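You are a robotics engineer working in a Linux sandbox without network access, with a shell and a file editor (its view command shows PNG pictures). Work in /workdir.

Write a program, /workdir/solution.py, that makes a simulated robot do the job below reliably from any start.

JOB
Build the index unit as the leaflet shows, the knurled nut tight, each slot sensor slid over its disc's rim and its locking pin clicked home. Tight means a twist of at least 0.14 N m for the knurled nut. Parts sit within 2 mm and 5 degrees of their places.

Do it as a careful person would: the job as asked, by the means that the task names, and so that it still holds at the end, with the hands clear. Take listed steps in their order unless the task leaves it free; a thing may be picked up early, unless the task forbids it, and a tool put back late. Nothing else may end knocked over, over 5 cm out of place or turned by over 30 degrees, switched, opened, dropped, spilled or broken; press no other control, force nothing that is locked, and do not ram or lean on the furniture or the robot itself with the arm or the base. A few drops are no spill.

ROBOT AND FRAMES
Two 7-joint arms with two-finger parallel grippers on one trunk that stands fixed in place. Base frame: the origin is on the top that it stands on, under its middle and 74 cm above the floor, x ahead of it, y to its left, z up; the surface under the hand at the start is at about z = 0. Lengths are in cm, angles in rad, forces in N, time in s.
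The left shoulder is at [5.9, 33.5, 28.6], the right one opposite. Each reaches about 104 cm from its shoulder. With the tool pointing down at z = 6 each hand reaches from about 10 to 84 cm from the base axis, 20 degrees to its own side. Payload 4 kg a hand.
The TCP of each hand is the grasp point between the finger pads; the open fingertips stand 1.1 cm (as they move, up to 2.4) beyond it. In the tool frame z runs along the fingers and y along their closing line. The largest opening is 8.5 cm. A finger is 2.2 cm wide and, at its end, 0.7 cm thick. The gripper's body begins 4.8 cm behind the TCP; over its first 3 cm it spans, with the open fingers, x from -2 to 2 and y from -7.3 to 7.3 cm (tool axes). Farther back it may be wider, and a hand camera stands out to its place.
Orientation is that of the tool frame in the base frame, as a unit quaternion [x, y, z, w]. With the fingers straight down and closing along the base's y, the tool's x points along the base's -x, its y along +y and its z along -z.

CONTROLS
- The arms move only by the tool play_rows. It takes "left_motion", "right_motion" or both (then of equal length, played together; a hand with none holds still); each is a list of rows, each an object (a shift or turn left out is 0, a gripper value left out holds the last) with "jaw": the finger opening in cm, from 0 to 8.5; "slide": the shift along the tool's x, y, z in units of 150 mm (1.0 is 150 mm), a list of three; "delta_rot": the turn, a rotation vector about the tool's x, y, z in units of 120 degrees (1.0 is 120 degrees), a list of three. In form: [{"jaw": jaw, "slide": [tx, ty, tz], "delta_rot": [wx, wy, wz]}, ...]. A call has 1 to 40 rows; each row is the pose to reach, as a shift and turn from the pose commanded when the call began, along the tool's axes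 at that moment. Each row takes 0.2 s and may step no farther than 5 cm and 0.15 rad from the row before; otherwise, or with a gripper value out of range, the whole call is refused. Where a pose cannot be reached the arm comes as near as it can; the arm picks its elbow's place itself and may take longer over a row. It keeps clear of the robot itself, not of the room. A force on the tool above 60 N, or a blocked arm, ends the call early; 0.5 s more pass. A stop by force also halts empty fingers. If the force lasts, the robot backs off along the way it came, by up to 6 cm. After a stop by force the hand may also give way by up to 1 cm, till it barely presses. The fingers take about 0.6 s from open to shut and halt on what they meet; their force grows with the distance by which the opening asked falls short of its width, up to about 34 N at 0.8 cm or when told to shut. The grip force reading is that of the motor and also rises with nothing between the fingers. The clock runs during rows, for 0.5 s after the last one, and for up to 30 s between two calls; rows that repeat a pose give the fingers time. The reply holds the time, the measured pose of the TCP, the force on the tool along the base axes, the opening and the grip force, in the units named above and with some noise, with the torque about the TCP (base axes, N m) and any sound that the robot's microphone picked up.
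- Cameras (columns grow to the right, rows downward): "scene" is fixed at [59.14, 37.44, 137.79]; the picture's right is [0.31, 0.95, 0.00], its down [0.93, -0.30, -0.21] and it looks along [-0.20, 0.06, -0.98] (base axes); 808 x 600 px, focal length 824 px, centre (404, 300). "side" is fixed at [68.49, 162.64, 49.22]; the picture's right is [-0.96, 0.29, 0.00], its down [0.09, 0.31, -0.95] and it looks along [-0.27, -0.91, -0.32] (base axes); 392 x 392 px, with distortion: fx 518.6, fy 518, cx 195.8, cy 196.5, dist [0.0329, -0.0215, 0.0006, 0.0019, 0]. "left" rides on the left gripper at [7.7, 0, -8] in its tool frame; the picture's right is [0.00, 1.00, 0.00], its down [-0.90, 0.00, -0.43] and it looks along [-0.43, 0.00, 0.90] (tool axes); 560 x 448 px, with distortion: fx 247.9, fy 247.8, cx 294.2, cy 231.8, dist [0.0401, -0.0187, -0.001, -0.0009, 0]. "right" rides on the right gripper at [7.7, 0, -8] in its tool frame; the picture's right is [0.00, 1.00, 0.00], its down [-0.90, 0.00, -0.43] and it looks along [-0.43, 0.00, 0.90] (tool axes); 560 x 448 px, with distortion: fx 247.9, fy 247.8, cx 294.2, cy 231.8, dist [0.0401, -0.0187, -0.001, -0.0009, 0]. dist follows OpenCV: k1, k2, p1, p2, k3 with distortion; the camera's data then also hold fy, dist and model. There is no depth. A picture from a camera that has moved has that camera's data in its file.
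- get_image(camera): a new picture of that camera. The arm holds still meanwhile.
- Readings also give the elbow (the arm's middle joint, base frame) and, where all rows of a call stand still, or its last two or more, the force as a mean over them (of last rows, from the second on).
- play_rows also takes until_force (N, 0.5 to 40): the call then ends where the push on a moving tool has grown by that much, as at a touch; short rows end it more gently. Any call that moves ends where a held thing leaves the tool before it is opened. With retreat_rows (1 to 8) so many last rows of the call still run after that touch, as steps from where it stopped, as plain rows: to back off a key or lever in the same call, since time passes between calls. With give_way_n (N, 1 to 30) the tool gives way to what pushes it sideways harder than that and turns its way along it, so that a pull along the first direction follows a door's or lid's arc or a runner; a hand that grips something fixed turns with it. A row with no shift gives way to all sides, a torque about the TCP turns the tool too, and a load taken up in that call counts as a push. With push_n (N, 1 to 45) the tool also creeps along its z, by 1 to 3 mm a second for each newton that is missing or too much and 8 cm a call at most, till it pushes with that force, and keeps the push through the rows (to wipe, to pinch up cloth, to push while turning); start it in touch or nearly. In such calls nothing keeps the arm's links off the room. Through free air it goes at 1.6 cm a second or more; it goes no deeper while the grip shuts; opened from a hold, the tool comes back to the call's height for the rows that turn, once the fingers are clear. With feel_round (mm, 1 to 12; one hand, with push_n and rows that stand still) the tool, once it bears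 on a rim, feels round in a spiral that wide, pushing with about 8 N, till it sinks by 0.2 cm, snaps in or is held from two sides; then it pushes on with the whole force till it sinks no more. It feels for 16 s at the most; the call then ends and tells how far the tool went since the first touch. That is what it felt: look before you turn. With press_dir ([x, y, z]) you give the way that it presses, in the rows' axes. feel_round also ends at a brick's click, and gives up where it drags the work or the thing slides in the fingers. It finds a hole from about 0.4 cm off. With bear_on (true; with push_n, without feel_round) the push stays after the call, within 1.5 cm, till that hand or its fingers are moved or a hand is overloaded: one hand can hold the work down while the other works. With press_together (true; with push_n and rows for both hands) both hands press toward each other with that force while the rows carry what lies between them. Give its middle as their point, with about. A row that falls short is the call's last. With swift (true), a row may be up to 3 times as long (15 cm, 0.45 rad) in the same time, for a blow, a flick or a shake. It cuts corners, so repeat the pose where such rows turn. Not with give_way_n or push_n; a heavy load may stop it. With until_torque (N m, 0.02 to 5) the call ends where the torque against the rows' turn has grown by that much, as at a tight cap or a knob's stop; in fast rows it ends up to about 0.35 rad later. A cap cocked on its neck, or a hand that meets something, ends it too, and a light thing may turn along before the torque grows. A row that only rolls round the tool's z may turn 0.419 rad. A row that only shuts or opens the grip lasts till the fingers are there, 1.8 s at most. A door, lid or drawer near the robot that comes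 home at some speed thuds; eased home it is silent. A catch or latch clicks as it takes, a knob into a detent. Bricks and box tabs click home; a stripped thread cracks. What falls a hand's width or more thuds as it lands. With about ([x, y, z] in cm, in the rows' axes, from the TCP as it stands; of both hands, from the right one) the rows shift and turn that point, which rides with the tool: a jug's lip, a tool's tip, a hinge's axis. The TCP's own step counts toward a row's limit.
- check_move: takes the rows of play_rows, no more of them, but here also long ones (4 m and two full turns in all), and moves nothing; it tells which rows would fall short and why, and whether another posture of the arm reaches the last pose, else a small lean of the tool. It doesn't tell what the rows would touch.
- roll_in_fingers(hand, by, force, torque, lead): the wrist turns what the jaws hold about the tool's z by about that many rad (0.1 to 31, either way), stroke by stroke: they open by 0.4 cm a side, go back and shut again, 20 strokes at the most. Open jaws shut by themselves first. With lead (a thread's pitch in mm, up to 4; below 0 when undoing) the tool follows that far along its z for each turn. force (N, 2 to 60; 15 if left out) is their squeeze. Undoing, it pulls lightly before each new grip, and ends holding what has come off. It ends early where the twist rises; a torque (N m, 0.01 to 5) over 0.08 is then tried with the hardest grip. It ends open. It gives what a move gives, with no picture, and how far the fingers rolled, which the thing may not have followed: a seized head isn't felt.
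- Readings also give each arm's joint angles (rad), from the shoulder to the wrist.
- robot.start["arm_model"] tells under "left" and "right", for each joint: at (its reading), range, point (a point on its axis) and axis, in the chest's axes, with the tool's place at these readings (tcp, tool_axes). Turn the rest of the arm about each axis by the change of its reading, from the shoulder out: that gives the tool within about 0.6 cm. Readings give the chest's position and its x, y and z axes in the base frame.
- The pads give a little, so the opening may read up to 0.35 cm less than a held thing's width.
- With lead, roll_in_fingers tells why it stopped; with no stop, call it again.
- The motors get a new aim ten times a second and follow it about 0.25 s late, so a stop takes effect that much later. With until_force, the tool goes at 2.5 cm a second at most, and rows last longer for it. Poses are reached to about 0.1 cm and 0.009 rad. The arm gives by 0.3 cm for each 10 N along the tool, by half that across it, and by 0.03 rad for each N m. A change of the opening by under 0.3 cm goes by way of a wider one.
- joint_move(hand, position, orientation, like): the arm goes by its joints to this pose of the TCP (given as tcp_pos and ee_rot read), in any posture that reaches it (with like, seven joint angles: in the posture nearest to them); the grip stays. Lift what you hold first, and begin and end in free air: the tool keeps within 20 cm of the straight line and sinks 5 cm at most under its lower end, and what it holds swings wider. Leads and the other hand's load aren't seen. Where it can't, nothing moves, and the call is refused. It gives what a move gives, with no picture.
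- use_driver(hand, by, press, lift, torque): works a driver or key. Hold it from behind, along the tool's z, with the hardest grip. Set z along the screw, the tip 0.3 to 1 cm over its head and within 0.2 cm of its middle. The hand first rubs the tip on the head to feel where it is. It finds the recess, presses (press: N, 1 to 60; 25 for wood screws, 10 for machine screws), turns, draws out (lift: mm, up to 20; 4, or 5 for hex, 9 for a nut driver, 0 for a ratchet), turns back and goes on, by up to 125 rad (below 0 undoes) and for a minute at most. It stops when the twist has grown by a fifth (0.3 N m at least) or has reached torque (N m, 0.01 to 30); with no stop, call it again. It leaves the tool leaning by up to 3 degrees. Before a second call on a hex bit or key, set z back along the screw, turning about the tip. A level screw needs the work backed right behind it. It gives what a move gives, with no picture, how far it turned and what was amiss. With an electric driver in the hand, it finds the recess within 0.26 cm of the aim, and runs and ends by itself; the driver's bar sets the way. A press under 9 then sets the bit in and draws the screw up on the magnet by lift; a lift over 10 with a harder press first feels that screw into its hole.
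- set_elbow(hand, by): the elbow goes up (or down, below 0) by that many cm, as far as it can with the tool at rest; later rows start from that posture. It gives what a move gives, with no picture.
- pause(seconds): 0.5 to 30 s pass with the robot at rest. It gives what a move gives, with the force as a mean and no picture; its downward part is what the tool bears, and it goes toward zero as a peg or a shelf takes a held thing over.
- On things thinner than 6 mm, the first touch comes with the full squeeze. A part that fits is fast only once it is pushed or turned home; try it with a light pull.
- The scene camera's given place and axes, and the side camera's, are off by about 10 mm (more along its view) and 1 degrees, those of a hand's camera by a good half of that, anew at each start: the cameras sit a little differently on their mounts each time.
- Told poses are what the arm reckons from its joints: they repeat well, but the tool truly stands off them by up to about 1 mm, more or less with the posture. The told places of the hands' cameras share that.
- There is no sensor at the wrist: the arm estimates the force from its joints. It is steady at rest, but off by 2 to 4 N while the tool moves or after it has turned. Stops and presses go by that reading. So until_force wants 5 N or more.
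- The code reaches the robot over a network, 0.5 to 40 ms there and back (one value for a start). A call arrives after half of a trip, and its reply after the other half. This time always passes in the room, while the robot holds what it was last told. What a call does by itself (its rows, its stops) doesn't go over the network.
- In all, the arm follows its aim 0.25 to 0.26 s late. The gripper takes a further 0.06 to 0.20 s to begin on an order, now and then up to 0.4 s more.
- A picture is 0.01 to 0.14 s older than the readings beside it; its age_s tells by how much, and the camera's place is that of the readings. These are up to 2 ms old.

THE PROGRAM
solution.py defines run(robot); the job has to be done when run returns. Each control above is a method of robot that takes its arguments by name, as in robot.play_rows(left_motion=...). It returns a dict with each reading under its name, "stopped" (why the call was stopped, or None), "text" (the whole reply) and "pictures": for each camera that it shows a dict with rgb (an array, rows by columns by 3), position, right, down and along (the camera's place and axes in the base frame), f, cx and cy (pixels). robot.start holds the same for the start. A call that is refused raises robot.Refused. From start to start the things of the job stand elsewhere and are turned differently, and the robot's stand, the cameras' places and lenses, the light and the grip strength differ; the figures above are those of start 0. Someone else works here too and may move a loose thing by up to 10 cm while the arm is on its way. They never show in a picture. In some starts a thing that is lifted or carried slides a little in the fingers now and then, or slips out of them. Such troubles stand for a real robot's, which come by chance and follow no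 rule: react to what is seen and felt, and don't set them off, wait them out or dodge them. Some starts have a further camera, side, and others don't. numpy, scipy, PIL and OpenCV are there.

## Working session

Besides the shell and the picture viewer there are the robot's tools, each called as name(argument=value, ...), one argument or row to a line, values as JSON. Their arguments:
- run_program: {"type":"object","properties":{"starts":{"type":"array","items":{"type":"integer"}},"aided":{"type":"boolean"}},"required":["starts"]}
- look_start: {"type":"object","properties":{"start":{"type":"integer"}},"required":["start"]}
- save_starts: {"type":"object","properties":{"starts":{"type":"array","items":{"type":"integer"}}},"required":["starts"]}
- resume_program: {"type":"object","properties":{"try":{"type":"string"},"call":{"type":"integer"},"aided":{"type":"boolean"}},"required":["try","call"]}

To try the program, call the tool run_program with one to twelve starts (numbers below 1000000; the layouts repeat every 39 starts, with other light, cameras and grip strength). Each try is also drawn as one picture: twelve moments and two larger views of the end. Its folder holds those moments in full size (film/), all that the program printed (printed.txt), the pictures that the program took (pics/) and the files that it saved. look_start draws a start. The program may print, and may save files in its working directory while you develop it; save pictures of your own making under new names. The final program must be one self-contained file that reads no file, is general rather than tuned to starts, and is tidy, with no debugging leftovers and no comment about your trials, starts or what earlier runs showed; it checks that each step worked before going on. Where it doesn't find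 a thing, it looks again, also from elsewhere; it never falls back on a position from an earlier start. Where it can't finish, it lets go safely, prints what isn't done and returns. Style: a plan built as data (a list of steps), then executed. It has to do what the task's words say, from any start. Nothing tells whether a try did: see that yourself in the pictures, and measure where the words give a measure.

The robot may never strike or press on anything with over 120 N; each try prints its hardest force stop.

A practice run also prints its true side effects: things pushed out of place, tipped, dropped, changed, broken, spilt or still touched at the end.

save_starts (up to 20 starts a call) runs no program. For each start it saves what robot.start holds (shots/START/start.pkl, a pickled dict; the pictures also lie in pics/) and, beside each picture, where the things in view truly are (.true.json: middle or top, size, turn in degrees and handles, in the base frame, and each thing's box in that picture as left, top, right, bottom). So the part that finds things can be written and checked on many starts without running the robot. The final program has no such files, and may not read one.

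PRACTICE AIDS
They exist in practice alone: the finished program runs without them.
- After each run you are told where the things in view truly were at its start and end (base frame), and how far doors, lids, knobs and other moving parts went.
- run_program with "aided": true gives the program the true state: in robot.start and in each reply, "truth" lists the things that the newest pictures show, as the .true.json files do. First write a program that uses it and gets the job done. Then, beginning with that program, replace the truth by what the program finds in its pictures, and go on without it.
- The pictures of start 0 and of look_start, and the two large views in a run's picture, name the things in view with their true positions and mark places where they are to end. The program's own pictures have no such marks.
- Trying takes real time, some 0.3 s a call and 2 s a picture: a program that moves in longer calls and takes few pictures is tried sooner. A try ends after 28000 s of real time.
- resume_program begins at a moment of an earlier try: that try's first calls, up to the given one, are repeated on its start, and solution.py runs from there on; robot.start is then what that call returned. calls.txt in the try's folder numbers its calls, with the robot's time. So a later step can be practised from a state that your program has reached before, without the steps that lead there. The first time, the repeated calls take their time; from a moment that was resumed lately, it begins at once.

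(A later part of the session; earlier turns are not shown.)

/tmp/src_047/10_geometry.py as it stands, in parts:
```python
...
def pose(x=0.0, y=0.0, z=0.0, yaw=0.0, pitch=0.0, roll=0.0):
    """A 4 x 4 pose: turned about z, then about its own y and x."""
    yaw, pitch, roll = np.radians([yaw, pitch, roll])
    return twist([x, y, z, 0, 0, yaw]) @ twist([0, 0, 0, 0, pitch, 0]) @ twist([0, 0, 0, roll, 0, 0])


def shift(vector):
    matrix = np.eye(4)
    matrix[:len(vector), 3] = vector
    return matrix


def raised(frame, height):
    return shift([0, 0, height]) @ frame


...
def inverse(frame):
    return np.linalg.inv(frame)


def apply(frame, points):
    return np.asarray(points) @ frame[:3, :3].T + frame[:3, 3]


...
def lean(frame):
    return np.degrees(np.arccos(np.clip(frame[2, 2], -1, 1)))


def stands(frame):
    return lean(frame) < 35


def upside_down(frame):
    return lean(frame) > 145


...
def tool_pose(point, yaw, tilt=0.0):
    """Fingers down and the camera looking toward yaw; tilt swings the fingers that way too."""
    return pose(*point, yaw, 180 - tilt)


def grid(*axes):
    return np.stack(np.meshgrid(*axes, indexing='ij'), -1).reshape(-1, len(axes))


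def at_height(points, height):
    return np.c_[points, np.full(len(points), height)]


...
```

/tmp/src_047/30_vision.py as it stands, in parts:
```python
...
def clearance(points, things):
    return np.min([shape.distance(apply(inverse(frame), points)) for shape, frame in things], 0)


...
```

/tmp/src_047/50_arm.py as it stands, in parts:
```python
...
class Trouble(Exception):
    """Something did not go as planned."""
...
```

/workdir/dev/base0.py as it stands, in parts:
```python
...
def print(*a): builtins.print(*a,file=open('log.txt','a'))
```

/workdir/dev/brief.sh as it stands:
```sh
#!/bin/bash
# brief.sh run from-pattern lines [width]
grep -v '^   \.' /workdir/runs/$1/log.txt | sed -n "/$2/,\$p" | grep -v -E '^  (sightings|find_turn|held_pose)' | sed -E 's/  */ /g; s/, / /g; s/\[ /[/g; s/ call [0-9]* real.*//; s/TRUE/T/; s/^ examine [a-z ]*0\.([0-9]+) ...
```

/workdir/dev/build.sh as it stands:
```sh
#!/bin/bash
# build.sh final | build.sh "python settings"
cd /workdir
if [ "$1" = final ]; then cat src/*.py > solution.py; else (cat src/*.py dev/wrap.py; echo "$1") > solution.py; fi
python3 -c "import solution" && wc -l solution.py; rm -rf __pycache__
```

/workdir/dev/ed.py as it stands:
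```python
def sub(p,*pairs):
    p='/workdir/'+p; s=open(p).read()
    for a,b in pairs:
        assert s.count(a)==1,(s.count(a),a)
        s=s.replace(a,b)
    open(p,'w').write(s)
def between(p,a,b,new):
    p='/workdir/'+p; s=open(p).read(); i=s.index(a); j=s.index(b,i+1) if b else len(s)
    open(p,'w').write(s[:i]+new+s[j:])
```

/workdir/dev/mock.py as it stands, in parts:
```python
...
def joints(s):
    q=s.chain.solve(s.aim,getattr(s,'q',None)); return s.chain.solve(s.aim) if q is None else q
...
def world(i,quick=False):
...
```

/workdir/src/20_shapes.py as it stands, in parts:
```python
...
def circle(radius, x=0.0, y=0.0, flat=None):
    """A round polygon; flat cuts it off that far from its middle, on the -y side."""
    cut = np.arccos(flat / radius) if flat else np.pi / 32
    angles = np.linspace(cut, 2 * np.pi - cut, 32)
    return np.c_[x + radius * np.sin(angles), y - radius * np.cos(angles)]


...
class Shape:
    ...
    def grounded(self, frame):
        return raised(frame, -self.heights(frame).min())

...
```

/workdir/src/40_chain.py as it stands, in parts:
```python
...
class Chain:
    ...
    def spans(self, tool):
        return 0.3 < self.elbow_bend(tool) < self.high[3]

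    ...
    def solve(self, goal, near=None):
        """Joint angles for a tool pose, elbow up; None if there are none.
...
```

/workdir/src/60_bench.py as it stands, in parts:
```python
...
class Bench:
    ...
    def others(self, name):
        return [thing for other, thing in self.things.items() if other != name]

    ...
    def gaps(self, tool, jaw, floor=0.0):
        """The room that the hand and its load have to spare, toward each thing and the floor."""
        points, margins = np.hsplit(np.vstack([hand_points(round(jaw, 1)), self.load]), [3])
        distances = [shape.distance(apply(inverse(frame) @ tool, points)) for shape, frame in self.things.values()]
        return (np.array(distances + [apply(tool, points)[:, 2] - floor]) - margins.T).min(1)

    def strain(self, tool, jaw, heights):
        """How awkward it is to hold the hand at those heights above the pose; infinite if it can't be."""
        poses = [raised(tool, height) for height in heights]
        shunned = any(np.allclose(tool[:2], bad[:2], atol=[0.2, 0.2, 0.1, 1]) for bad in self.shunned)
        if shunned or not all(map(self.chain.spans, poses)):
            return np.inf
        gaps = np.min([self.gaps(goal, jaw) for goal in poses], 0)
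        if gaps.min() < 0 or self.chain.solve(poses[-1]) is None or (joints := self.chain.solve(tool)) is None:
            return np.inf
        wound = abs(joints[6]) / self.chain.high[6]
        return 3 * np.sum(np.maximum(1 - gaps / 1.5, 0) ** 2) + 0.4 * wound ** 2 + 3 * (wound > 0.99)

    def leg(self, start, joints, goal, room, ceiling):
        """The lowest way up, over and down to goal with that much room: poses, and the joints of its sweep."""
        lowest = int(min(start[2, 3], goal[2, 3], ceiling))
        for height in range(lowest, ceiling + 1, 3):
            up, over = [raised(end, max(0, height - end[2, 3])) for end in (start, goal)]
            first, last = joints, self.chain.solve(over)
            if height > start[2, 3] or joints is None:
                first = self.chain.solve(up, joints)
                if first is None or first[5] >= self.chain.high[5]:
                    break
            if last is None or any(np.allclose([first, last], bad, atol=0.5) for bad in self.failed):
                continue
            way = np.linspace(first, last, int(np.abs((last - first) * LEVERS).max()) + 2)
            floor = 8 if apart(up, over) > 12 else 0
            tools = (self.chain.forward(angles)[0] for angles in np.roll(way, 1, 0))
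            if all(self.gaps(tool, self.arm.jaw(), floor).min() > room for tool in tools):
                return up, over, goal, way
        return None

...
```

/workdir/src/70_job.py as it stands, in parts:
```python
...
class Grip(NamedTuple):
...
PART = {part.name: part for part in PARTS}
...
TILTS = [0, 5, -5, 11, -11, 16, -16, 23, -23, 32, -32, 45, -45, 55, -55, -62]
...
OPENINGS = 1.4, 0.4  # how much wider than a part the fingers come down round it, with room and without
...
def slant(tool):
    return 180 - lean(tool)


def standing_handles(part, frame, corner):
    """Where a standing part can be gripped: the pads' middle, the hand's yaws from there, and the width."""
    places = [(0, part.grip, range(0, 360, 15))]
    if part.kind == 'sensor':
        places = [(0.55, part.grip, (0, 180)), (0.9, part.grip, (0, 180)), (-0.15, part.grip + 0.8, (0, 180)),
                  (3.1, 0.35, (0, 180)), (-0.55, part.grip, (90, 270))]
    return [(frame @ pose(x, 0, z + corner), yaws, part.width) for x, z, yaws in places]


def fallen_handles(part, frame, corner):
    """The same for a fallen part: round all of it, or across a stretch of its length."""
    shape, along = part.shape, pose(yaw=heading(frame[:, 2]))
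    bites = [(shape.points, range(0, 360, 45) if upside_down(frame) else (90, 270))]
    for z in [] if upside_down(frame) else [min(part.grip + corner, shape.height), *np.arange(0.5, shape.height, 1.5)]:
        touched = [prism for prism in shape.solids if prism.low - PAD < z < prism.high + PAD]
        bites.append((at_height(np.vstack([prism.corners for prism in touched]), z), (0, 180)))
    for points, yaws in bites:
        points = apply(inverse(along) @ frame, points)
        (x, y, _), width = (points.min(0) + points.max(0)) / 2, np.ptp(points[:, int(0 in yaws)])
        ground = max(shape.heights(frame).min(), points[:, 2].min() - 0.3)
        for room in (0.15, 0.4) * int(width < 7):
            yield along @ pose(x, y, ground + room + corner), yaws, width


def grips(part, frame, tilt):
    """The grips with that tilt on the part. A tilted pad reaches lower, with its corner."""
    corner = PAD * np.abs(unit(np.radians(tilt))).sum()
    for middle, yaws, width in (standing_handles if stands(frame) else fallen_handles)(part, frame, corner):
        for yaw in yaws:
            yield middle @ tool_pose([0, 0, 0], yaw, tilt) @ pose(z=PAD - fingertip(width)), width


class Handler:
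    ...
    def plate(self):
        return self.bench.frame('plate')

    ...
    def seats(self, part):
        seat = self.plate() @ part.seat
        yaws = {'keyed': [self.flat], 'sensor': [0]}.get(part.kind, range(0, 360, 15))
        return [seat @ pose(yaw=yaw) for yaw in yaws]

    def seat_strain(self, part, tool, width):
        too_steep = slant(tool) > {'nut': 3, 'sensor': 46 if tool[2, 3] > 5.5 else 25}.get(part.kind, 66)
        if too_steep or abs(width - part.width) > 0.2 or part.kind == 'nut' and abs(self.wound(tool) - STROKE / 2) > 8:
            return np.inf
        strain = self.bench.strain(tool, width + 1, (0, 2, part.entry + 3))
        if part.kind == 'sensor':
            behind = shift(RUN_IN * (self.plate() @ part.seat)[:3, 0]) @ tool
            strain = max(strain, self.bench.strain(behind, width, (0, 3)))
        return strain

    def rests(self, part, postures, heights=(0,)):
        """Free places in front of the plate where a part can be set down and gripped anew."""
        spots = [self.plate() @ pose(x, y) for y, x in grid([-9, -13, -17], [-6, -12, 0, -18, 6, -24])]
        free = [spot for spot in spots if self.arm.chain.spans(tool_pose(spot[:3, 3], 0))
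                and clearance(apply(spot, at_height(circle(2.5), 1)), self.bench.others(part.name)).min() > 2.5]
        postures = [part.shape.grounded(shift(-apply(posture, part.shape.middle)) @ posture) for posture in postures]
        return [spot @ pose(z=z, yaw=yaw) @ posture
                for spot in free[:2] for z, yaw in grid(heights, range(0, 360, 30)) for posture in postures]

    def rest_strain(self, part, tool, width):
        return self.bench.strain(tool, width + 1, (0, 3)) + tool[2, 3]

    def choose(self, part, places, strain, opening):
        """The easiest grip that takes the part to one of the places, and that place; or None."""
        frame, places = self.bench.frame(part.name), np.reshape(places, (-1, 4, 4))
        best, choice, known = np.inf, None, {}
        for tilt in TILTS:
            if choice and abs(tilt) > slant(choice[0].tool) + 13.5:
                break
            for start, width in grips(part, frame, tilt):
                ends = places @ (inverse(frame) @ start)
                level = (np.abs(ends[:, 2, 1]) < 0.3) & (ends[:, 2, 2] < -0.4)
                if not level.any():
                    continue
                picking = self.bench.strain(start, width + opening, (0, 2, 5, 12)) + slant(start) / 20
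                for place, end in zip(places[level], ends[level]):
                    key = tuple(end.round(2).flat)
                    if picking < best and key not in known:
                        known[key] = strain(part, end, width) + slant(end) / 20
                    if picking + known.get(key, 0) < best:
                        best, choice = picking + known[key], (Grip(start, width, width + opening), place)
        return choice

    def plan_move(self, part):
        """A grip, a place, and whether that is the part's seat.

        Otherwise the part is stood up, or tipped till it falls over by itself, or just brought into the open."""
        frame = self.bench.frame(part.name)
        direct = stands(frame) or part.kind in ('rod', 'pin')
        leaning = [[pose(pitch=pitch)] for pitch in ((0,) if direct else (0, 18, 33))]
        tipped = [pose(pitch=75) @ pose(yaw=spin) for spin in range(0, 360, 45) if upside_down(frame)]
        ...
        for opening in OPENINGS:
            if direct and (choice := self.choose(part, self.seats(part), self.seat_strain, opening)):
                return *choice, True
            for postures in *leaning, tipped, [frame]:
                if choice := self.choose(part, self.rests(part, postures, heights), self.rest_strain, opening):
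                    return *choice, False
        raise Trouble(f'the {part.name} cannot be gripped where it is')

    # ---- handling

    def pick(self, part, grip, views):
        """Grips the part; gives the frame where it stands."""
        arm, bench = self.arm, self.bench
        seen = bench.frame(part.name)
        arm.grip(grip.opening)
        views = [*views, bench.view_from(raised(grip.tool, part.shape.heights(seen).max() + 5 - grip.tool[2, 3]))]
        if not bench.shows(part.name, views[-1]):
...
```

```bash
cd /workdir && python3 - <<'E'
exec(open('dev/ed.py').read())
between('src/70_job.py','    def rests(self','    # ---- handling','''    def rests(self, part, postures, heights=(0,)):
        """Free places in front of the plate where a part can be set down and gripped anew."""
        spots = [self.plate() @ pose(x, y) for y, x in grid([-9, -13, -17], [-12, -6, -18, 0, -24, 6])]
        free = [spot for spot in spots if self.arm.chain.spans(tool_pose(spot[:3, 3], 0))
                and clearance(apply(spot, at_height(circle(2.5), 1)), self.bench.others(part.name)).min() > 2.5]
        postures = [part.shape.grounded(shift(-apply(posture, part.shape.middle)) @ posture) for posture in postures]
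        return [spot @ pose(z=z, yaw=yaw) @ posture
                for spot in free[:2] for z, yaw in grid(heights, range(0, 360, 30)) for posture in postures]

    def rest_strain(self, part, tool, width):
        return self.bench.strain(tool, width + 1, (0, 3))

    def drop_strain(self, part, tool, width):
        """For a place where the part is let go before it bears: the lower, the better."""
        return self.rest_strain(part, tool, width) + tool[2, 3]

    def pick_strain(self, tool, jaw):
        return self.bench.strain(tool, jaw, (0, 2, 5, 12))

    def promising(self, part, places):
        """Those of the places from where a second grip takes the part to its seat, or stands it up."""
        seat = self.seats(part)[0]
        holds = [(inverse(place) @ tool, width) for place in places[:1] for tilt in TILTS
                 for tool, width in grips(part, place, tilt)]
        holds = [(hold, width) for hold, width in holds if hold[2, 2] < -0.6
                 and (not stands(places[0]) or np.isfinite(self.seat_strain(part, seat @ hold, width)))]
        return [place for place in places
                if any(self.pick_strain(place @ hold, width + OPENINGS[0]) < 6 for hold, width in holds)]

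    def choose(self, part, places, strain, opening):
        """The easiest grip that takes the part to one of the places, and that place; or None."""
        frame, places = self.bench.frame(part.name), np.reshape(places, (-1, 4, 4))
        best, choice, known = np.inf, None, {}
        for tilt in TILTS:
            if choice and abs(tilt) > slant(choice[0].tool) + 13.5:
                break
            for start, width in grips(part, frame, tilt):
                ends = places @ (inverse(frame) @ start)
                level = (np.abs(ends[:, 2, 1]) < 0.3) & (ends[:, 2, 2] < -0.4)
                if not level.any():
                    continue
                picking = self.pick_strain(start, width + opening) + slant(start) / 20
                for place, end in zip(places[level], ends[level]):
                    key = tuple(end.round(2).flat)
                    if picking < best and key not in known:
                        known[key] = strain(part, end, width) + slant(end) / 20
                    if picking + known.get(key, 0) < best:
                        best, choice = picking + known[key], (Grip(start, width, width + opening), place)
        return choice

    def destinations(self, part):
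        """Lists of places that the part may go to next, the best first: each with its strain, and if they are seats.

        A fallen part is stood up, or tipped till it falls over by itself, or just brought into the open."""
        frame = self.bench.frame(part.name)
        if stands(frame) or part.kind in ('rod', 'pin'):
            yield self.seats(part), self.seat_strain, True
        if not stands(frame):
            leaning = [[pose(pitch=pitch)] for pitch in ((0,) if part.kind in ('rod', 'pin') else (0, 18, 33))]
            tipped = [pose(pitch=75) @ pose(yaw=spin) for spin in range(0, 360, 45) if upside_down(frame)]
            for postures in *leaning, tipped:
                yield self.rests(part, postures, [0, 0.3, 0.6, 0.9]), self.drop_strain, False
        places = self.rests(part, [pose() if stands(frame) else frame])
        yield self.promising(part, places), self.rest_strain, False
        yield places, self.rest_strain, False

    def plan_move(self, part):
        """A grip, a place, and whether that is the part's seat."""
        for opening in OPENINGS:
            for places, strain, seated in self.destinations(part):
                if choice := self.choose(part, places, strain, opening):
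                    return *choice, seated
        raise Trouble(f'the {part.name} cannot be gripped where it is')

''')
sub('src/70_job.py',("""        places = [(0.55, part.grip, (0, 180)), (0.9, part.grip, (0, 180)), (-0.15, part.grip + 0.8, (0, 180)),
                  (3.1, 0.35, (0, 180)), (-0.55, part.grip, (90, 270))]""","""        places = [(0.55, part.grip, (0, 180)), (0.9, part.grip, (0, 180)), (-0.15, part.grip + 0.8, (0, 180)),
                  (-0.55, part.grip, (90, 270))]"""),
("""        too_steep = slant(tool) > {'nut': 3, 'sensor': 46 if tool[2, 3] > 5.5 else 25}.get(part.kind, 66)""","""        too_steep = slant(tool) > {'nut': 3, 'sensor': 46}.get(part.kind, 66)"""),
("""    bites = [(shape.points, range(0, 360, 45) if upside_down(frame) else (90, 270))]
""","""    lengthwise = (90, 270) * int(abs(lean(frame) - 90) < 8 or shape.height < 2)
    bites = [(shape.points, range(0, 360, 45) if upside_down(frame) else lengthwise)]
"""))
sub('src/60_bench.py',("""        wound = abs(joints[6]) / self.chain.high[6]
        return 3 * np.sum(np.maximum(1 - gaps / 1.5, 0) ** 2) + 0.4 * wound ** 2 + 3 * (wound > 0.99)
""","""        wound = abs(joints[6]) / self.chain.high[6]
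        return 3 * np.sum(np.maximum(1 - gaps / 1.5, 0) ** 2) + (0.4 * wound ** 2 if wound < 0.99 else np.inf)
"""))
E
timeout 570 dev/all.sh mock.py; cat /tmp/a.txt /tmp/b.txt
```

```text
0 c9 0 0 0 0 0 0 0 0x9 0x9 -5 23 28s
1 c9 0 5 0 0 0 0 0 16x9 0x9 -5 11 30s
2 c9 0 0 0 0 0 0 0 16x9 11x9 -5 16 30s
3 c9 0 5 0 0 0 0 0 5x9 0x9 16 16 27s
4 c9 0 0 0 0 0 0 0 16x9 0x9 0 11 31s
5 c9 0 0 -11 0 0 0 0 0x9 5x9 -5 23 31s
6 c10 0 0 0 0 0 0 0 32x9 11x9 -5 11 34s
7 c6 23 0 5 0 0 0 0 45x-1 32x-6R,0x9 -16 23 103s
8 c7 23 23 0 0 0 0 0 0x9 23x9 0 11 32s
9 c10 0 0 0 0 0 0 0 16x-1R,0x9 0x9 -5 11 39s
10 c7 0 0 0 0 0 0 0 0x9 0x9 -11 11 34s
11 c9 0 5 16 0 0 0 0 0x9 23x9 -11 11 35s
12 c9 0 0 0 0 5 0 0 0x9 45x9 32 11 34s
13 c7 5 5 0 0 0 0 0 32x9R,0x9 0x9 45 11 38s
14 c9 0 23 0 0 0 0 0 0x9 11x9 -5 11 35s
20 c10 0 0 0 0 0 0 0 11x9 0x9 -5 11 35s
21 c9 0 0 0 0 0 0 11R,0 16x9 0x9 -5 11 37s
22 c9 0 32 11 0 0 0 0 0x9 23x9 -5 11 36s
23 c9 0 32 0 0 0 0 0 5x9 0x9 23 11 35s
24 c9 11 0 0 0 5 0 0 0x-5R,0x9 23x-1 5 16 34s
25 c9 0 0 11 0 0 0 0 0x9 0x9 -5 23 30s
26 c7 0 11 0 0 5 0 0 5x9 32x6 0 11 30s
27 c9 0 5 0 5 0 0 0 0x9 0x9 11 23 28s
28 c10 0 0 0 0 0 0 0 16x-6R,0x9 0x9 -5 11 43s
29 c7 0 0 32 0 0 5 0 32x-1R,0x9 16x9 45 11 38s
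30 c9 0 0 0 0 0 0 -23R,0 0x9 -23x-2 -5 11 46s
31 c10 0 23 0 0 0 0 0 0x9 5x9 -5 5>5R88z0.0,-62>26 60s
32 c9 0 11 0 0 0 0 0 23x-2R,0x9 0x9 5 11 39s
33 c7 0 0 32 0 0 0 11R,0 0x9 11x9 5 11 37s
34 c10 0 0 0 0 0 0 0 16x9 0x9 -5 11 35s
```

```bash
cd /workdir/dev && pkill -f mock.py; export OMP_NUM_THREADS=1; python3 mock.py 17 15 16 18 > /tmp/a.txt & python3 mock.py 19 35 36 37 38 > /tmp/b.txt; wait; cat /tmp/a.txt /tmp/b.txt; cat m4.py; cd ..; for r in 047_start29 047_start31 040_start13; do awk '/STEP fit first/{f=1} f' runs/$r/log.txt | grep -E 'plan_move|lower' | sed -E 's/\[[^]]*\]//g; s/ +/ /g' | tr '\n' ';'; echo; done
```

```text
17 c6 5 32 23 0 16 0 0 [short sensor:NOGRIP] 23x-2R,0x9 -16 11 85s
15 c9 0 5 0 5 0 0 0 23x-2R,0x9 32x-6R,0x9 -5 11 46s
16 c9 0 0 0 0 0 0 0 23x-1R,0x9 0x9 -5 11 39s
18 c9 0 23 5 0 0 0 0 16x-5R,0x9 0x9 -5 11 41s
19 c7 16 0 0 0 0 0 0 11x-1R,0x9 23x9 0 11 37s
35 c7 0 0 23 11 23 0 0 0x9 11x9 45 5>5R88z0.0,-55>33 44s
36 c9 0 0 0 0 11 0 0 0x9 5x9 32 16 29s
37 c7 0 11 -5 0 0 0 0 0x9 23x-5R,0x9 0 32 51s
38 c9 0 0 0 0 0 0 0 16x9 23x9 -5 11 37s
# random falls
from mock import *
rng=np.random.default_rng(int(sys.argv[1])+int(sys.argv[2])); names=sys.argv[3].split(',') if sys.argv[3]!='all' else list(PART); N=int(sys.argv[4]); fails=[]
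for k in range(N):
    i=int(rng.integers(39)); p=PART[names[k%len(names)]]; b,_=world(i,True); B=b.bench
    if p.name not in B.things: continue
    for q in PARTS[:[x.name for x in PARTS].index(p.name)]: B.things[q.name]=q.shape,raised(b.plate()@q.seat,-.75*(q.kind=='nut'))
    a,c=B.frame(p.name)[:2,3],(b.plate()@p.seat)[:2,3]; rest=p.shape.rests[1+int(rng.integers(len(p.shape.rests)-1))][0]
    while True:
        F=pose(*(a+(c-a)*rng.uniform()+rng.normal(0,3.5,2)),0,rng.uniform(0,360))@rest
        if clearance(apply(F,p.shape.points),B.others(p.name)).min()>0: break
    B.things[p.name]=p.shape,F; t0=time.time()
    try: o=one(b,p,False)
    except Trouble as e: o=f'[{e}]'; fails.append((i,p.name,F))
    print(i,p.name[:7],f'l{lean(F):.0f}',apply(inverse(b.plate())@F,p.shape.middle)[:2].round(),o,f'{time.time()-t0:.0f}s',flush=True)
pickle.dump(fails,open(f'/tmp/fails{sys.argv[1]}.pkl','wb'))
 plan_move y-45 t-45 -> y-120 t-45 (3s); lower gap 0.16 (8s); plan_move y90 t12 -> y-135 t12 (5s); lower gap -0.36 (7s);
 plan_move y-225 t-5 -> y-135 t-5 (4s); lower gap 0.14 (9s); plan_move y-47 t0 -> y-152 t0 RELAY (46s); lower gap -0.49 (4s); plan_move y-155 t-55 -> y-150 t23 (9s); lower gap 1.70 (5s); lower gap 1.72 (4s); lower gap 0.69 (6s); lower gap 0.73 (5s); lower gap 0.77 (4s); lower gap 0.77 (5s); lower gap 0.02 (6s);
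 plan_move y45 t-45 -> y-120 t-45 (2s); lower gap 0.27 (9s); plan_move y-240 t12 -> y-135 t12 (1s); lower gap -0.12 (12s);
```

```bash
cd /workdir/dev && python3 - <<'E'
from mock import *
b,_=world(17,True); C=b.bench.chain
for z in 6.6,10.66,16,18.6,22,25,31: print(z,C.solve(tool_pose([3.36,8.94,z],-93.7)), C.solve(tool_pose([3.36,8.94,z],-93.7),C.solve(tool_pose([3.36,8.94,10.66],-93.7))))
p=PART['short sensor']; F=b.bench.frame(p.name); names=list(b.bench.things)+['floor']
for tilt in TILTS[:11]:
    o=[]
    for T,w in grips(p,F,tilt):
        g=np.min([b.bench.gaps(raised(T,h),w+1.4) for h in(0,2,5,12)],0); o.append(('ok' if np.isfinite(b.pick_strain(T,w+1.4)) else names[g.argmin()][:3]+'%.1f'%g.min() if g.min()<0 else 'span' if not C.spans(T) else 'ik'))
    print(tilt,*o)
E
```

```text
6.6 [ 1.482  0.391 -0.246  2.477  0.326  0.298  2.754] [ 1.362  0.41  -0.395  2.472  0.497  0.326  2.575]
10.66 [ 1.215  0.284 -0.552  2.415  0.311  0.503  2.754] [ 1.215  0.284 -0.552  2.415  0.311  0.503  2.754]
16 [ 0.686  0.224 -1.127  2.313  0.298  0.754  2.754] [ 1.037  0.125 -0.691  2.321  0.12   0.728  2.963]
18.6 [ 0.433  0.224 -1.402  2.258  0.293  0.867  2.754] [ 0.625  0.103 -1.106  2.261  0.125  0.839  2.964]
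22 None [ 0.054  0.127 -1.693  2.184  0.152  0.979  2.944]
25 [ 2.94  -0.263  1.043  2.164  0.252  1.125  2.754] [-0.074  0.212 -1.906  2.114  0.224  1.109  2.836]
31 [ 2.8   -0.295  0.852  2.004  0.226  1.34   2.754] [ 2.263 -0.185  0.481  1.996  0.089  1.31   2.964]
0 tru-1.5 span tru-1.5 span tru-1.9 ik tru-0.7 tru-0.7
5 tru-2.5 span tru-2.5 span tru-2.0 span tru-0.6 tru-0.7
-5 tru-1.4 tru-0.4 tru-1.4 tru-0.1 tru-1.5 tru-1.0 tru-0.7 tru-0.6
11 tru-2.5 span tru-2.6 span tru-2.4 span tru-0.7 tru-0.7
-11 tru-1.3 tru-2.4 tru-1.1 tru-2.4 tru-1.4 tru-2.4 tru-0.7 tru-0.7
16 tru-2.5 span tru-2.6 span tru-2.6 span tru-0.9 tru-0.7
-16 tru-0.4 tru-2.5 tru-0.1 tru-2.6 tru-1.1 tru-2.6 tru-0.7 tru-0.9
23 tru-2.6 span tru-2.5 span tru-2.6 span tru-0.9 tru-0.8
-23 span tru-2.6 span tru-2.5 span tru-2.6 tru-0.8 tru-0.9
32 tru-2.5 lef-3.1 tru-2.8 lef-3.3 tru-2.6 lef-2.4 tru-0.9 tru-1.1
-32 lef-3.1 tru-2.5 lef-3.3 tru-2.5 lef-2.4 tru-2.6 tru-1.1 tru-0.9
```

```bash
cd /workdir && python3 - <<'E'
exec(open('dev/ed.py').read())
sub('src/60_bench.py',("(0.4 * wound ** 2 if wound < 0.99 else np.inf)","0.4 * wound ** 2 + 3 * (wound > 0.99)"),
("""        lowest = int(min(start[2, 3], goal[2, 3], ceiling))
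""","""        lowest, final = int(min(start[2, 3], goal[2, 3], ceiling)), self.chain.solve(goal)
"""),
("""            if last is None or any(np.allclose([first, last], bad, atol=0.5) for bad in self.failed):
                continue
""","""            if last is None or final is not None and abs(last[0] - final[0]) > 1:
                continue
            if any(np.allclose([first, last], bad, atol=0.5) for bad in self.failed):
                continue
"""))
E
cd dev; export OMP_NUM_THREADS=1; python3 mock.py 17 7 > /tmp/a.txt & timeout 500 python3 m4.py 1 100 'short sensor,tall sensor' 16 > /tmp/b.txt; wait; cat /tmp/a.txt /tmp/b.txt
```

```text
17 c6 5 32 23 0 16 0 0 0x-1R,45x-1 23x-2R,0x9 -16 11 124s
7 c6 23 0 5 0 0 0 0 45x-1 32x-6R,0x9 -16 23 86s
12 short s l75 [22. 13.] -11>-11x10R75z-0.0,23>-52x12R0z0.6,0x9 67s
21 tall se l90 [-3. -9.] 32>-58x15R0z0.6,0x9 29s
13 short s l90 [11. -9.] 32>-58x16R0z0.6,0x9 9s
32 tall se l90 [7. 8.] 0>0x-0R90z0.0,32>-58x16R0z0.3,0x9 27s
10 short s l90 [ 3. -9.] -11>-11x15R90z0.0,32>-58x-5R,0x9 22s
14 tall se l115 [20. -3.] 32>-65x-11R18z0.0,0x9 16s
36 short s l75 [ -5. -10.] 16>-59x11R0z0.9,0x9 26s
8 tall se l90 [12. -7.] 45>-45x0R,0x9 6s
34 short s l90 [ 8. -8.] 0>0x10R90z0.0,32>-58x15R0z0.6,0x9 19s
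17 tall se l115 [10. -8.] -45>-45x-12R115z0.0,-62>53x-11R,0x9 10s
19 short s l90 [15. -3.] -45>45x-6R,0x9 2s
1 tall se l90 [-0.  8.] 32>-58x0R,0x9 12s
25 short s l90 [ 9. -7.] 0>0x10R90z0.0,32>-58x15R0z0.6,0x9 14s
3 tall se l80 [ -9. -12.] 16>-64x10R,0x9 19s
4 short s l124 [14. -6.] 11>11x-10R124z0.0,0>0x-9R124z0.0,45>-61x-12R18z0.0,0x9 18s
35 tall se l80 [22. -2.] 16>16x10R80z0.0,-23>57x8R0z0.6,0x9 14s
```

```bash
cd /workdir && dev/brief.sh 051_start61 'STEP fit slotted' 28 120; dev/brief.sh 051_start50 'STEP fit home' 22 120
```

```text
STEP fit slotted disc
 ex41 [44.8 67.4 -0.0] y2 l0 (14s)
 =[44.8 67.4 -0.0] y127 l0 T [44.9 67.4 0.6] y128 t0 z0.0 (17s)
 plan [44.8 67.4 2.6] y-67 t0 -> [43.1 40.3 8.6] y-213 t0
 TROUBLE SLIP
STEP fit slotted disc
 ex40 [45.8 62.9 -0.0] y109 l1 (165s)
 ex43 [45.8 62.9 -0.0] y108 l0 (114s)
 =[45.8 62.9 -0.0] y108 l0 T [45.9 62.9 0.6] y109 t0 z0.0 (281s)
 plan [45.8 62.9 2.6] y-86 t0 -> [43.1 40.3 8.6] y-213 t0
 TROUBLE SLIP
STEP fit slotted disc
 ex45 [45.8 63.1 0.0] y111 l0 (98s)
 =[45.8 63.1 0.0] y111 l0 T [45.9 63.1 0.6] y112 t0 z0.0 (102s)
 plan [45.8 63.1 2.7] y-83 t-0 -> [43.1 40.3 8.6] y-213 t0
 TROUBLE SLIP
STEP fit slotted disc
 ex43 [46.2 61.1 -0.0] y107 l0 (95s)
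 ex47 [46.2 61.1 -0.0] y106 l0 (112s)
 =[46.2 61.1 -0.0] y106 l0 T [46.2 61.1 0.6] y107 t0 z0.0 (210s)
 plan [46.2 61.1 2.6] y-88 t-0 -> [43.1 40.3 8.6] y-213 t0
 lower gap 0,05 (14s)
 move True T [43.1 40.3 6.5] y-17 t0 z5.9 (280s)
STEP fit spacer
 ex82 [36.2 45.0 -0.0] y0 l0
 =[36.2 45.0 -0.0] y0 l0 T [36.2 45.1 0.5] y83 t0 z0.0
 plan [36.2 45.0 2.5] y-75 t0 -> [43.1 40.3 9.6 ] y-150 t0
 lower gap -0,02 (15s)
STEP fit home disc
 ex51 [52.6 53.6 0. ] y-0 l0 (12s)
 =[52.6 53.6 0. ] y-0 l0 T [52.6 53.6 0.6] y-1 t0 z0.0 (13s)
 plan [52.6 53.6 2.7] y-106 t0 -> [43.1 40.3 10.7] y-217 t0
 TROUBLE SLIP
STEP fit home disc
 ex06 [44.6 35.1 5.5] y179 l159 (49s)
 ex38 [45.3 31.8 1.1] y-14 l179 (58s)
 =[45.3 31.8 1.1] y-14 l179 T [45.3 31.8 0.6] y-16 t180 z0.0 (145s)
 plan [45.3 31.8 2.4] y-232 t0 -> [45.2 55.1 3. ] y-157 t0 RELAY (26s)
 lower gap -0,48
 move False T [45.3 55.3 0.6] y58 t180 z0.0 (225s)
 ex42 [45.2 55.2 1.1] y58 l179 (31s)
 =[45.2 55.2 1.1] y58 l179 T [45.3 55.3 0.6] y58 t180 z0.0 (31s)
 plan [45.2 56.0 2.3] y90 t-62 -> [42.2 52.3 3.9] y-131 t42 RELAY
 lower gap -0,53
 move False T [42.8 52.9 0.6] y86 t0 z0.0 (106s)
 ex41 [42.8 52.9 -0.0] y-0 l0 (39s)
 =[42.8 52.9 -0.0] y85 l0 T [42.8 52.9 0.6] y86 t0 z0.0 (41s)
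 plan [42.8 52.9 2.6] y-244 t0 -> [43.1 40.3 10.7] y-82 t0
 lower gap -0,00 (12s)
 move True T [43.1 40.3 8.6] y-112 t0 z8.0 (109s)
```

```bash
cd /workdir; dev/build.sh "ATTEMPTS=6"
```

```text
1757 solution.py
```

run_program(
  starts=[95,46,62,63,66,67,71,75],
  aided=true,
)

```text
start 95: the program ran to its end; ended at 1605 s after 696 calls; force stops 0; side effects: none; picture: runs/052_start95/film.png
truly, at the start (base frame, cm): ball bearing middle [27.2, 47.3, 0.8], turned -104.0 degrees; index shaft middle [2.6, 24.9, 4.1], turned -15.0 degrees; timing pulley middle [20.0, 32.8, 0.9], turned -4.0 degrees; slotted disc middle [32.4, 57.5, 0.6], turned 105.0 degrees; spacer ring middle [24.3, 37.5, 0.5], turned 105.0 degrees; home disc middle [46.0, 36.9, 0.6], turned -119.0 degrees; short slot sensor middle [3.4, 10.1, 2.8], turned 87.0 degrees; tall slot sensor middle [7.1, 18.6, 3.9], turned 139.0 degrees; knurled nut middle [37.4, 51.8, 0.7], turned 25.0 degrees; locking pin middle [26.3, 34.1, 1.8], turned -125.0 degrees; locking pin middle [24.8, 13.2, 1.8], turned -126.0 degrees; index unit leaflet middle [43.3, 6.0, 13.3], turned -141.0 degrees; shaft board middle [18.0, 8.1, 1.1], turned -135.0 degrees
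truly, at the end (base frame, cm): ball bearing middle [29.0, 26.2, 2.5], turned -159.0 degrees; index shaft middle [29.0, 26.1, 5.9], turned -136.0 degrees; timing pulley middle [29.0, 26.2, 5.0], turned -133.0 degrees; slotted disc middle [29.0, 26.2, 6.5], turned -136.0 degrees; spacer ring middle [29.0, 26.2, 7.5], turned -103.0 degrees; home disc middle [29.0, 26.2, 8.6], turned -136.0 degrees; short slot sensor middle [25.6, 22.9, 4.0], turned -135.0 degrees; tall slot sensor middle [32.4, 29.5, 5.1], turned 45.0 degrees; knurled nut middle [29.0, 26.1, 9.9], turned -122.0 degrees; locking pin middle [24.7, 21.9, 2.3], turned -141.0 degrees; locking pin middle [33.3, 30.5, 2.2], turned 54.0 degrees; index unit leaflet middle [43.3, 6.0, 13.3], turned -141.0 degrees; shaft board middle [18.0, 8.1, 1.1], turned -135.0 degrees
The index unit is built.

start 46: the program ran to its end; ended at 1416 s after 658 calls; force stops 0; side effects: none; picture: runs/052_start46/film.png
truly, at the start (base frame, cm): ball bearing middle [21.0, 32.1, 0.8], turned -47.0 degrees; index shaft middle [41.0, 34.5, 4.1], turned 121.0 degrees; timing pulley middle [39.7, 27.5, 0.9], turned -132.0 degrees; slotted disc middle [38.8, 42.9, 0.6], turned 130.0 degrees; spacer ring middle [34.7, 55.6, 0.5], turned -175.0 degrees; home disc middle [30.2, 49.1, 0.6], turned -123.0 degrees; short slot sensor middle [-0.3, 24.9, 2.8], turned -61.0 degrees; tall slot sensor middle [10.2, 22.5, 3.9], turned -159.0 degrees; knurled nut middle [46.6, 31.1, 0.7], turned 143.0 degrees; locking pin middle [5.7, 11.3, 1.8], turned -71.0 degrees; locking pin middle [19.1, 41.5, 1.8], turned -130.0 degrees; index unit leaflet middle [37.0, 3.1, 13.3], turned -139.0 degrees; shaft board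 middle [18.0, 8.1, 1.1], turned -135.0 degrees
truly, at the end (base frame, cm): ball bearing middle [29.0, 26.2, 2.5], turned -63.0 degrees; index shaft middle [28.9, 26.2, 5.9], turned -134.0 degrees; timing pulley middle [28.9, 26.2, 5.0], turned -133.0 degrees; slotted disc middle [28.9, 26.2, 6.5], turned -133.0 degrees; spacer ring middle [28.9, 26.2, 7.5], turned -104.0 degrees; home disc middle [28.9, 26.2, 8.6], turned -134.0 degrees; short slot sensor middle [25.6, 22.8, 4.0], turned -135.0 degrees; tall slot sensor middle [32.3, 29.5, 5.1], turned 45.0 degrees; knurled nut middle [28.9, 26.2, 9.9], turned 35.0 degrees; locking pin middle [33.3, 30.5, 2.2], turned 20.0 degrees; locking pin middle [24.7, 21.8, 2.2], turned 79.0 degrees; index unit leaflet middle [37.0, 3.1, 13.3], turned -139.0 degrees; shaft board middle [18.0, 8.1, 1.1], turned -135.0 degrees
The index unit is built.

start 62: the program ran to its end; ended at 1082 s after 545 calls; force stops 0; side effects: none; picture: runs/052_start62/film.png
truly, at the start (base frame, cm): ball bearing middle [34.2, 62.2, 0.8], turned -44.0 degrees; index shaft middle [13.0, 27.9, 4.1], turned -124.0 degrees; timing pulley middle [48.3, 67.6, 0.9], turned 120.0 degrees; slotted disc middle [46.9, 56.3, 0.6], turned 123.0 degrees; spacer ring middle [71.5, 45.7, 0.5], turned 124.0 degrees; home disc middle [44.9, 33.0, 0.6], turned -113.0 degrees; short slot sensor middle [28.8, 34.3, 2.8], turned -138.0 degrees; tall slot sensor middle [34.8, 46.2, 3.9], turned 52.0 degrees; knurled nut middle [60.5, 53.0, 0.7], turned -172.0 degrees; locking pin middle [18.1, 38.7, 1.8], turned -63.0 degrees; locking pin middle [41.8, 27.3, 1.8], turned 15.0 degrees; index unit leaflet middle [57.2, 19.9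, 13.3], turned -128.0 degrees; shaft board middle [32.2, 22.3, 1.1], turned -135.0 degrees
truly, at the end (base frame, cm): ball bearing middle [43.1, 40.3, 2.5], turned -108.0 degrees; index shaft middle [43.2, 40.3, 5.9], turned -135.0 degrees; timing pulley middle [43.1, 40.4, 5.0], turned -135.0 degrees; slotted disc middle [43.2, 40.4, 6.5], turned -135.0 degrees; spacer ring middle [43.2, 40.4, 7.5], turned 93.0 degrees; home disc middle [43.2, 40.4, 8.6], turned -135.0 degrees; short slot sensor middle [39.8, 37.0, 4.0], turned -135.0 degrees; tall slot sensor middle [46.4, 43.7, 5.1], turned 45.0 degrees; knurled nut middle [43.2, 40.3, 9.9], turned -98.0 degrees; locking pin middle [38.8, 36.0, 2.2], turned 147.0 degrees; locking pin middle [47.4, 44.6, 2.2], turned 45.0 degrees; index unit leaflet middle [57.2, 19.9, 13.3], turned -128.0 degrees; shaft board middle [32.2, 22.3, 1.1], turned -135.0 degrees
The index unit is built.

start 63: the program ran to its end; ended at 1207 s after 612 calls; force stops 0; side effects: none; picture: runs/052_start63/film.png
truly, at the start (base frame, cm): ball bearing middle [27.1, 37.8, 0.8], turned 136.0 degrees; index shaft middle [42.1, 29.6, 4.1], turned 113.0 degrees; timing pulley middle [41.9, 65.8, 0.9], turned -16.0 degrees; slotted disc middle [36.1, 55.3, 0.6], turned -66.0 degrees; spacer ring middle [28.5, 43.8, 0.5], turned 113.0 degrees; home disc middle [56.6, 56.3, 0.6], turned 147.0 degrees; short slot sensor middle [36.7, 42.4, 2.8], turned -108.0 degrees; tall slot sensor middle [18.0, 31.5, 3.9], turned 138.0 degrees; knurled nut middle [48.8, 54.4, 0.7], turned -155.0 degrees; locking pin middle [28.5, 30.6, 1.8], turned -113.0 degrees; locking pin middle [19.0, 23.0, 1.8], turned 144.0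 degrees; index unit leaflet middle [58.3, 19.2, 13.3], turned -148.0 degrees; shaft board middle [32.2, 22.3, 1.1], turned -135.0 degrees
truly, at the end (base frame, cm): ball bearing middle [43.1, 40.3, 2.5], turned 136.0 degrees; index shaft middle [43.1, 40.3, 5.9], turned -139.0 degrees; timing pulley middle [43.1, 40.3, 5.0], turned -139.0 degrees; slotted disc middle [43.1, 40.3, 6.5], turned -139.0 degrees; spacer ring middle [43.1, 40.3, 7.5], turned -164.0 degrees; home disc middle [43.1, 40.3, 8.6], turned -132.0 degrees; short slot sensor middle [39.8, 37.0, 4.0], turned -135.0 degrees; tall slot sensor middle [46.5, 43.7, 5.1], turned 45.0 degrees; knurled nut middle [43.1, 40.3, 9.9], turned 47.0 degrees; locking pin middle [47.4, 44.6, 2.2], turned -68.0 degrees; locking pin middle [38.8, 36.0, 2.2], turned 39.0 degrees; index unit leaflet middle [58.3, 19.2, 13.3], turned -148.0 degrees; shaft board middle [32.2, 22.3, 1.1], turned -135.0 degrees
The index unit is built.

start 66: the program ran to its end; ended at 1082 s after 527 calls; force stops 0; side effects: none; picture: runs/052_start66/film.png
truly, at the start (base frame, cm): ball bearing middle [40.1, 51.1, 0.8], turned 52.0 degrees; index shaft middle [21.7, 16.6, 4.1], turned -48.0 degrees; timing pulley middle [46.0, 60.5, 0.9], turned -123.0 degrees; slotted disc middle [27.6, 45.4, 0.6], turned -59.0 degrees; spacer ring middle [40.3, 70.3, 0.5], turned -59.0 degrees; home disc middle [57.4, 45.9, 0.6], turned 135.0 degrees; short slot sensor middle [38.0, 56.9, 2.8], turned 23.0 degrees; tall slot sensor middle [46.9, 32.9, 3.9], turned -123.0 degrees; knurled nut middle [32.6, 53.0, 0.7], turned -6.0 degrees; locking pin middle [26.1, 34.6, 1.8], turned -133.0 degrees; locking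 pin middle [19.2, 40.7, 1.8], turned -180.0 degrees; shaft board middle [32.2, 22.3, 1.1], turned -135.0 degrees; index unit leaflet middle [59.1, 22.3, 13.3], turned -143.0 degrees
truly, at the end (base frame, cm): ball bearing middle [43.1, 40.3, 2.5], turned 69.0 degrees; index shaft middle [43.2, 40.3, 5.9], turned -135.0 degrees; timing pulley middle [43.1, 40.4, 5.0], turned -133.0 degrees; slotted disc middle [43.1, 40.3, 6.5], turned -135.0 degrees; spacer ring middle [43.2, 40.3, 7.5], turned 93.0 degrees; home disc middle [43.1, 40.3, 8.6], turned -135.0 degrees; short slot sensor middle [39.8, 37.0, 4.0], turned -136.0 degrees; tall slot sensor middle [46.5, 43.7, 5.1], turned 46.0 degrees; knurled nut middle [43.2, 40.3, 9.9], turned -50.0 degrees; locking pin middle [38.8, 36.0, 2.2], turned 92.0 degrees; locking pin middle [47.4, 44.6, 2.2], turned -148.0 degrees; index unit leaflet middle [59.1, 22.3, 13.3], turned -143.0 degrees; shaft board middle [32.2, 22.3, 1.1], turned -135.0 degrees
The index unit is built.

start 67: the program ran to its end; ended at 1202 s after 608 calls; force stops 0; side effects: none; picture: runs/052_start67/film.png
truly, at the start (base frame, cm): ball bearing middle [54.7, 59.8, 0.8], turned 40.0 degrees; index shaft middle [57.8, 55.0, 4.1], turned 169.0 degrees; timing pulley middle [48.1, 75.2, 0.9], turned 96.0 degrees; slotted disc middle [34.7, 56.9, 0.6], turned 175.0 degrees; spacer ring middle [39.8, 50.5, 0.5], turned 3.0 degrees; home disc middle [67.4, 54.1, 0.6], turned 133.0 degrees; short slot sensor middle [21.1, 42.0, 2.8], turned 148.0 degrees; tall slot sensor middle [26.8, 49.1, 3.9], turned -40.0 degrees; knurled nut middle [52.1, 70.2, 0.7], turned -65.0 degrees; locking pin middle [55.8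, 43.3, 1.8], turned -90.0 degrees; locking pin middle [37.0, 43.5, 1.8], turned 5.0 degrees; shaft board middle [39.2, 29.4, 1.1], turned -135.0 degrees; index unit leaflet middle [61.5, 25.2, 13.3], turned -130.0 degrees
truly, at the end (base frame, cm): ball bearing middle [50.2, 47.4, 2.5], turned -50.0 degrees; index shaft middle [50.2, 47.4, 5.9], turned -136.0 degrees; timing pulley middle [50.2, 47.4, 5.0], turned -137.0 degrees; slotted disc middle [50.2, 47.4, 6.5], turned -138.0 degrees; spacer ring middle [50.2, 47.5, 7.5], turned 17.0 degrees; home disc middle [50.2, 47.4, 8.6], turned -136.0 degrees; short slot sensor middle [46.8, 44.1, 4.0], turned -135.0 degrees; tall slot sensor middle [53.5, 50.7, 5.1], turned 45.0 degrees; knurled nut middle [50.2, 47.4, 9.9], turned 84.0 degrees; locking pin middle [45.9, 43.1, 2.2], turned -16.0 degrees; locking pin middle [54.5, 51.7, 2.2], turned 5.0 degrees; index unit leaflet middle [61.5, 25.2, 13.3], turned -130.0 degrees; shaft board middle [39.2, 29.4, 1.1], turned -135.0 degrees
The index unit is built.

start 71: the program ran to its end; ended at 1131 s after 587 calls; force stops 0; side effects: none; picture: runs/052_start71/film.png
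truly, at the start (base frame, cm): ball bearing middle [46.7, 56.5, 0.8], turned -178.0 degrees; index shaft middle [22.8, 42.0, 4.1], turned 79.0 degrees; timing pulley middle [47.9, 69.1, 0.9], turned -97.0 degrees; slotted disc middle [39.6, 48.6, 0.6], turned 64.0 degrees; spacer ring middle [54.0, 50.8, 0.5], turned -23.0 degrees; home disc middle [57.9, 44.9, 0.6], turned -48.0 degrees; short slot sensor middle [21.7, 34.4, 2.8], turned -133.0 degrees; tall slot sensor middle [33.0, 7.1, 3.9], turned -106.0 degrees; knurled nut middle [31.6, 60.8, 0.7], turned -169.0 degrees; locking pin middle [28.0, 31.5, 1.8], turned 46.0 degrees; locking pin middle [28.0, 37.4, 1.8], turned 65.0 degrees; index unit leaflet middle [57.1, 20.4, 13.3], turned -128.0 degrees; shaft board middle [32.2, 22.3, 1.1], turned -135.0 degrees
truly, at the end (base frame, cm): ball bearing middle [43.1, 40.3, 2.5], turned 148.0 degrees; index shaft middle [43.1, 40.3, 5.9], turned -134.0 degrees; timing pulley middle [43.1, 40.3, 5.0], turned -133.0 degrees; slotted disc middle [43.1, 40.3, 6.5], turned -133.0 degrees; spacer ring middle [43.2, 40.3, 7.5], turned 122.0 degrees; home disc middle [43.2, 40.3, 8.6], turned -134.0 degrees; short slot sensor middle [39.8, 37.0, 4.0], turned -135.0 degrees; tall slot sensor middle [46.4, 43.7, 5.1], turned 45.0 degrees; knurled nut middle [43.1, 40.3, 9.9], turned 63.0 degrees; locking pin middle [47.4, 44.6, 2.2], turned 91.0 degrees; locking pin middle [38.8, 36.0, 2.2], turned -85.0 degrees; index unit leaflet middle [57.1, 20.4, 13.3], turned -128.0 degrees; shaft board middle [32.2, 22.3, 1.1], turned -135.0 degrees
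The index unit is built.

start 75: the program ran to its end; ended at 1085 s after 553 calls; force stops 1, the hardest at 60 N; side effects: none; picture: runs/052_start75/film.png
truly, at the start (base frame, cm): ball bearing middle [56.3, 43.8, 0.8], turned 2.0 degrees; index shaft middle [32.3, 48.4, 4.1], turned -147.0 degrees; timing pulley middle [38.2, 51.4, 0.9], turned -160.0 degrees; slotted disc middle [42.6, 69.2, 0.6], turned 89.0 degrees; spacer ring middle [27.8, 35.6, 0.5], turned -131.0 degrees; home disc middle [63.3, 49.2, 0.6], turned -90.0 degrees; short slot sensor middle [46.5, 53.5, 2.8], turned 46.0 degrees; tall slot sensor middle [26.4, 27.5, 3.9], turned 175.0 degrees; knurled nut middle [49.9, 65.6, 0.7], turned 56.0 degrees; locking pin middle [17.4, 28.3, 1.8], turned -159.0 degrees; locking pin middle [22.2, 32.7, 1.8], turned 141.0 degrees; shaft board middle [32.2, 22.3, 1.1], turned -135.0 degrees; index unit leaflet middle [59.6, 20.3, 13.3], turned -128.0 degrees
truly, at the end (base frame, cm): ball bearing middle [43.1, 40.3, 2.5], turned -11.0 degrees; index shaft middle [43.1, 40.3, 5.9], turned -134.0 degrees; timing pulley middle [43.1, 40.3, 5.0], turned -131.0 degrees; slotted disc middle [43.1, 40.3, 6.5], turned -137.0 degrees; spacer ring middle [43.2, 40.3, 7.5], turned -145.0 degrees; home disc middle [43.1, 40.3, 8.6], turned -134.0 degrees; short slot sensor middle [39.8, 37.0, 4.0], turned -135.0 degrees; tall slot sensor middle [46.5, 43.7, 5.1], turned 45.0 degrees; knurled nut middle [43.1, 40.3, 9.9], turned 177.0 degrees; locking pin middle [47.5, 44.6, 2.2], turned -93.0 degrees; locking pin middle [38.8, 36.0, 2.2], turned 22.0 degrees; index unit leaflet middle [59.6, 20.3, 13.3], turned -128.0 degrees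; shaft board middle [32.2, 22.3, 1.1], turned -135.0 degrees
The index unit is built.
```

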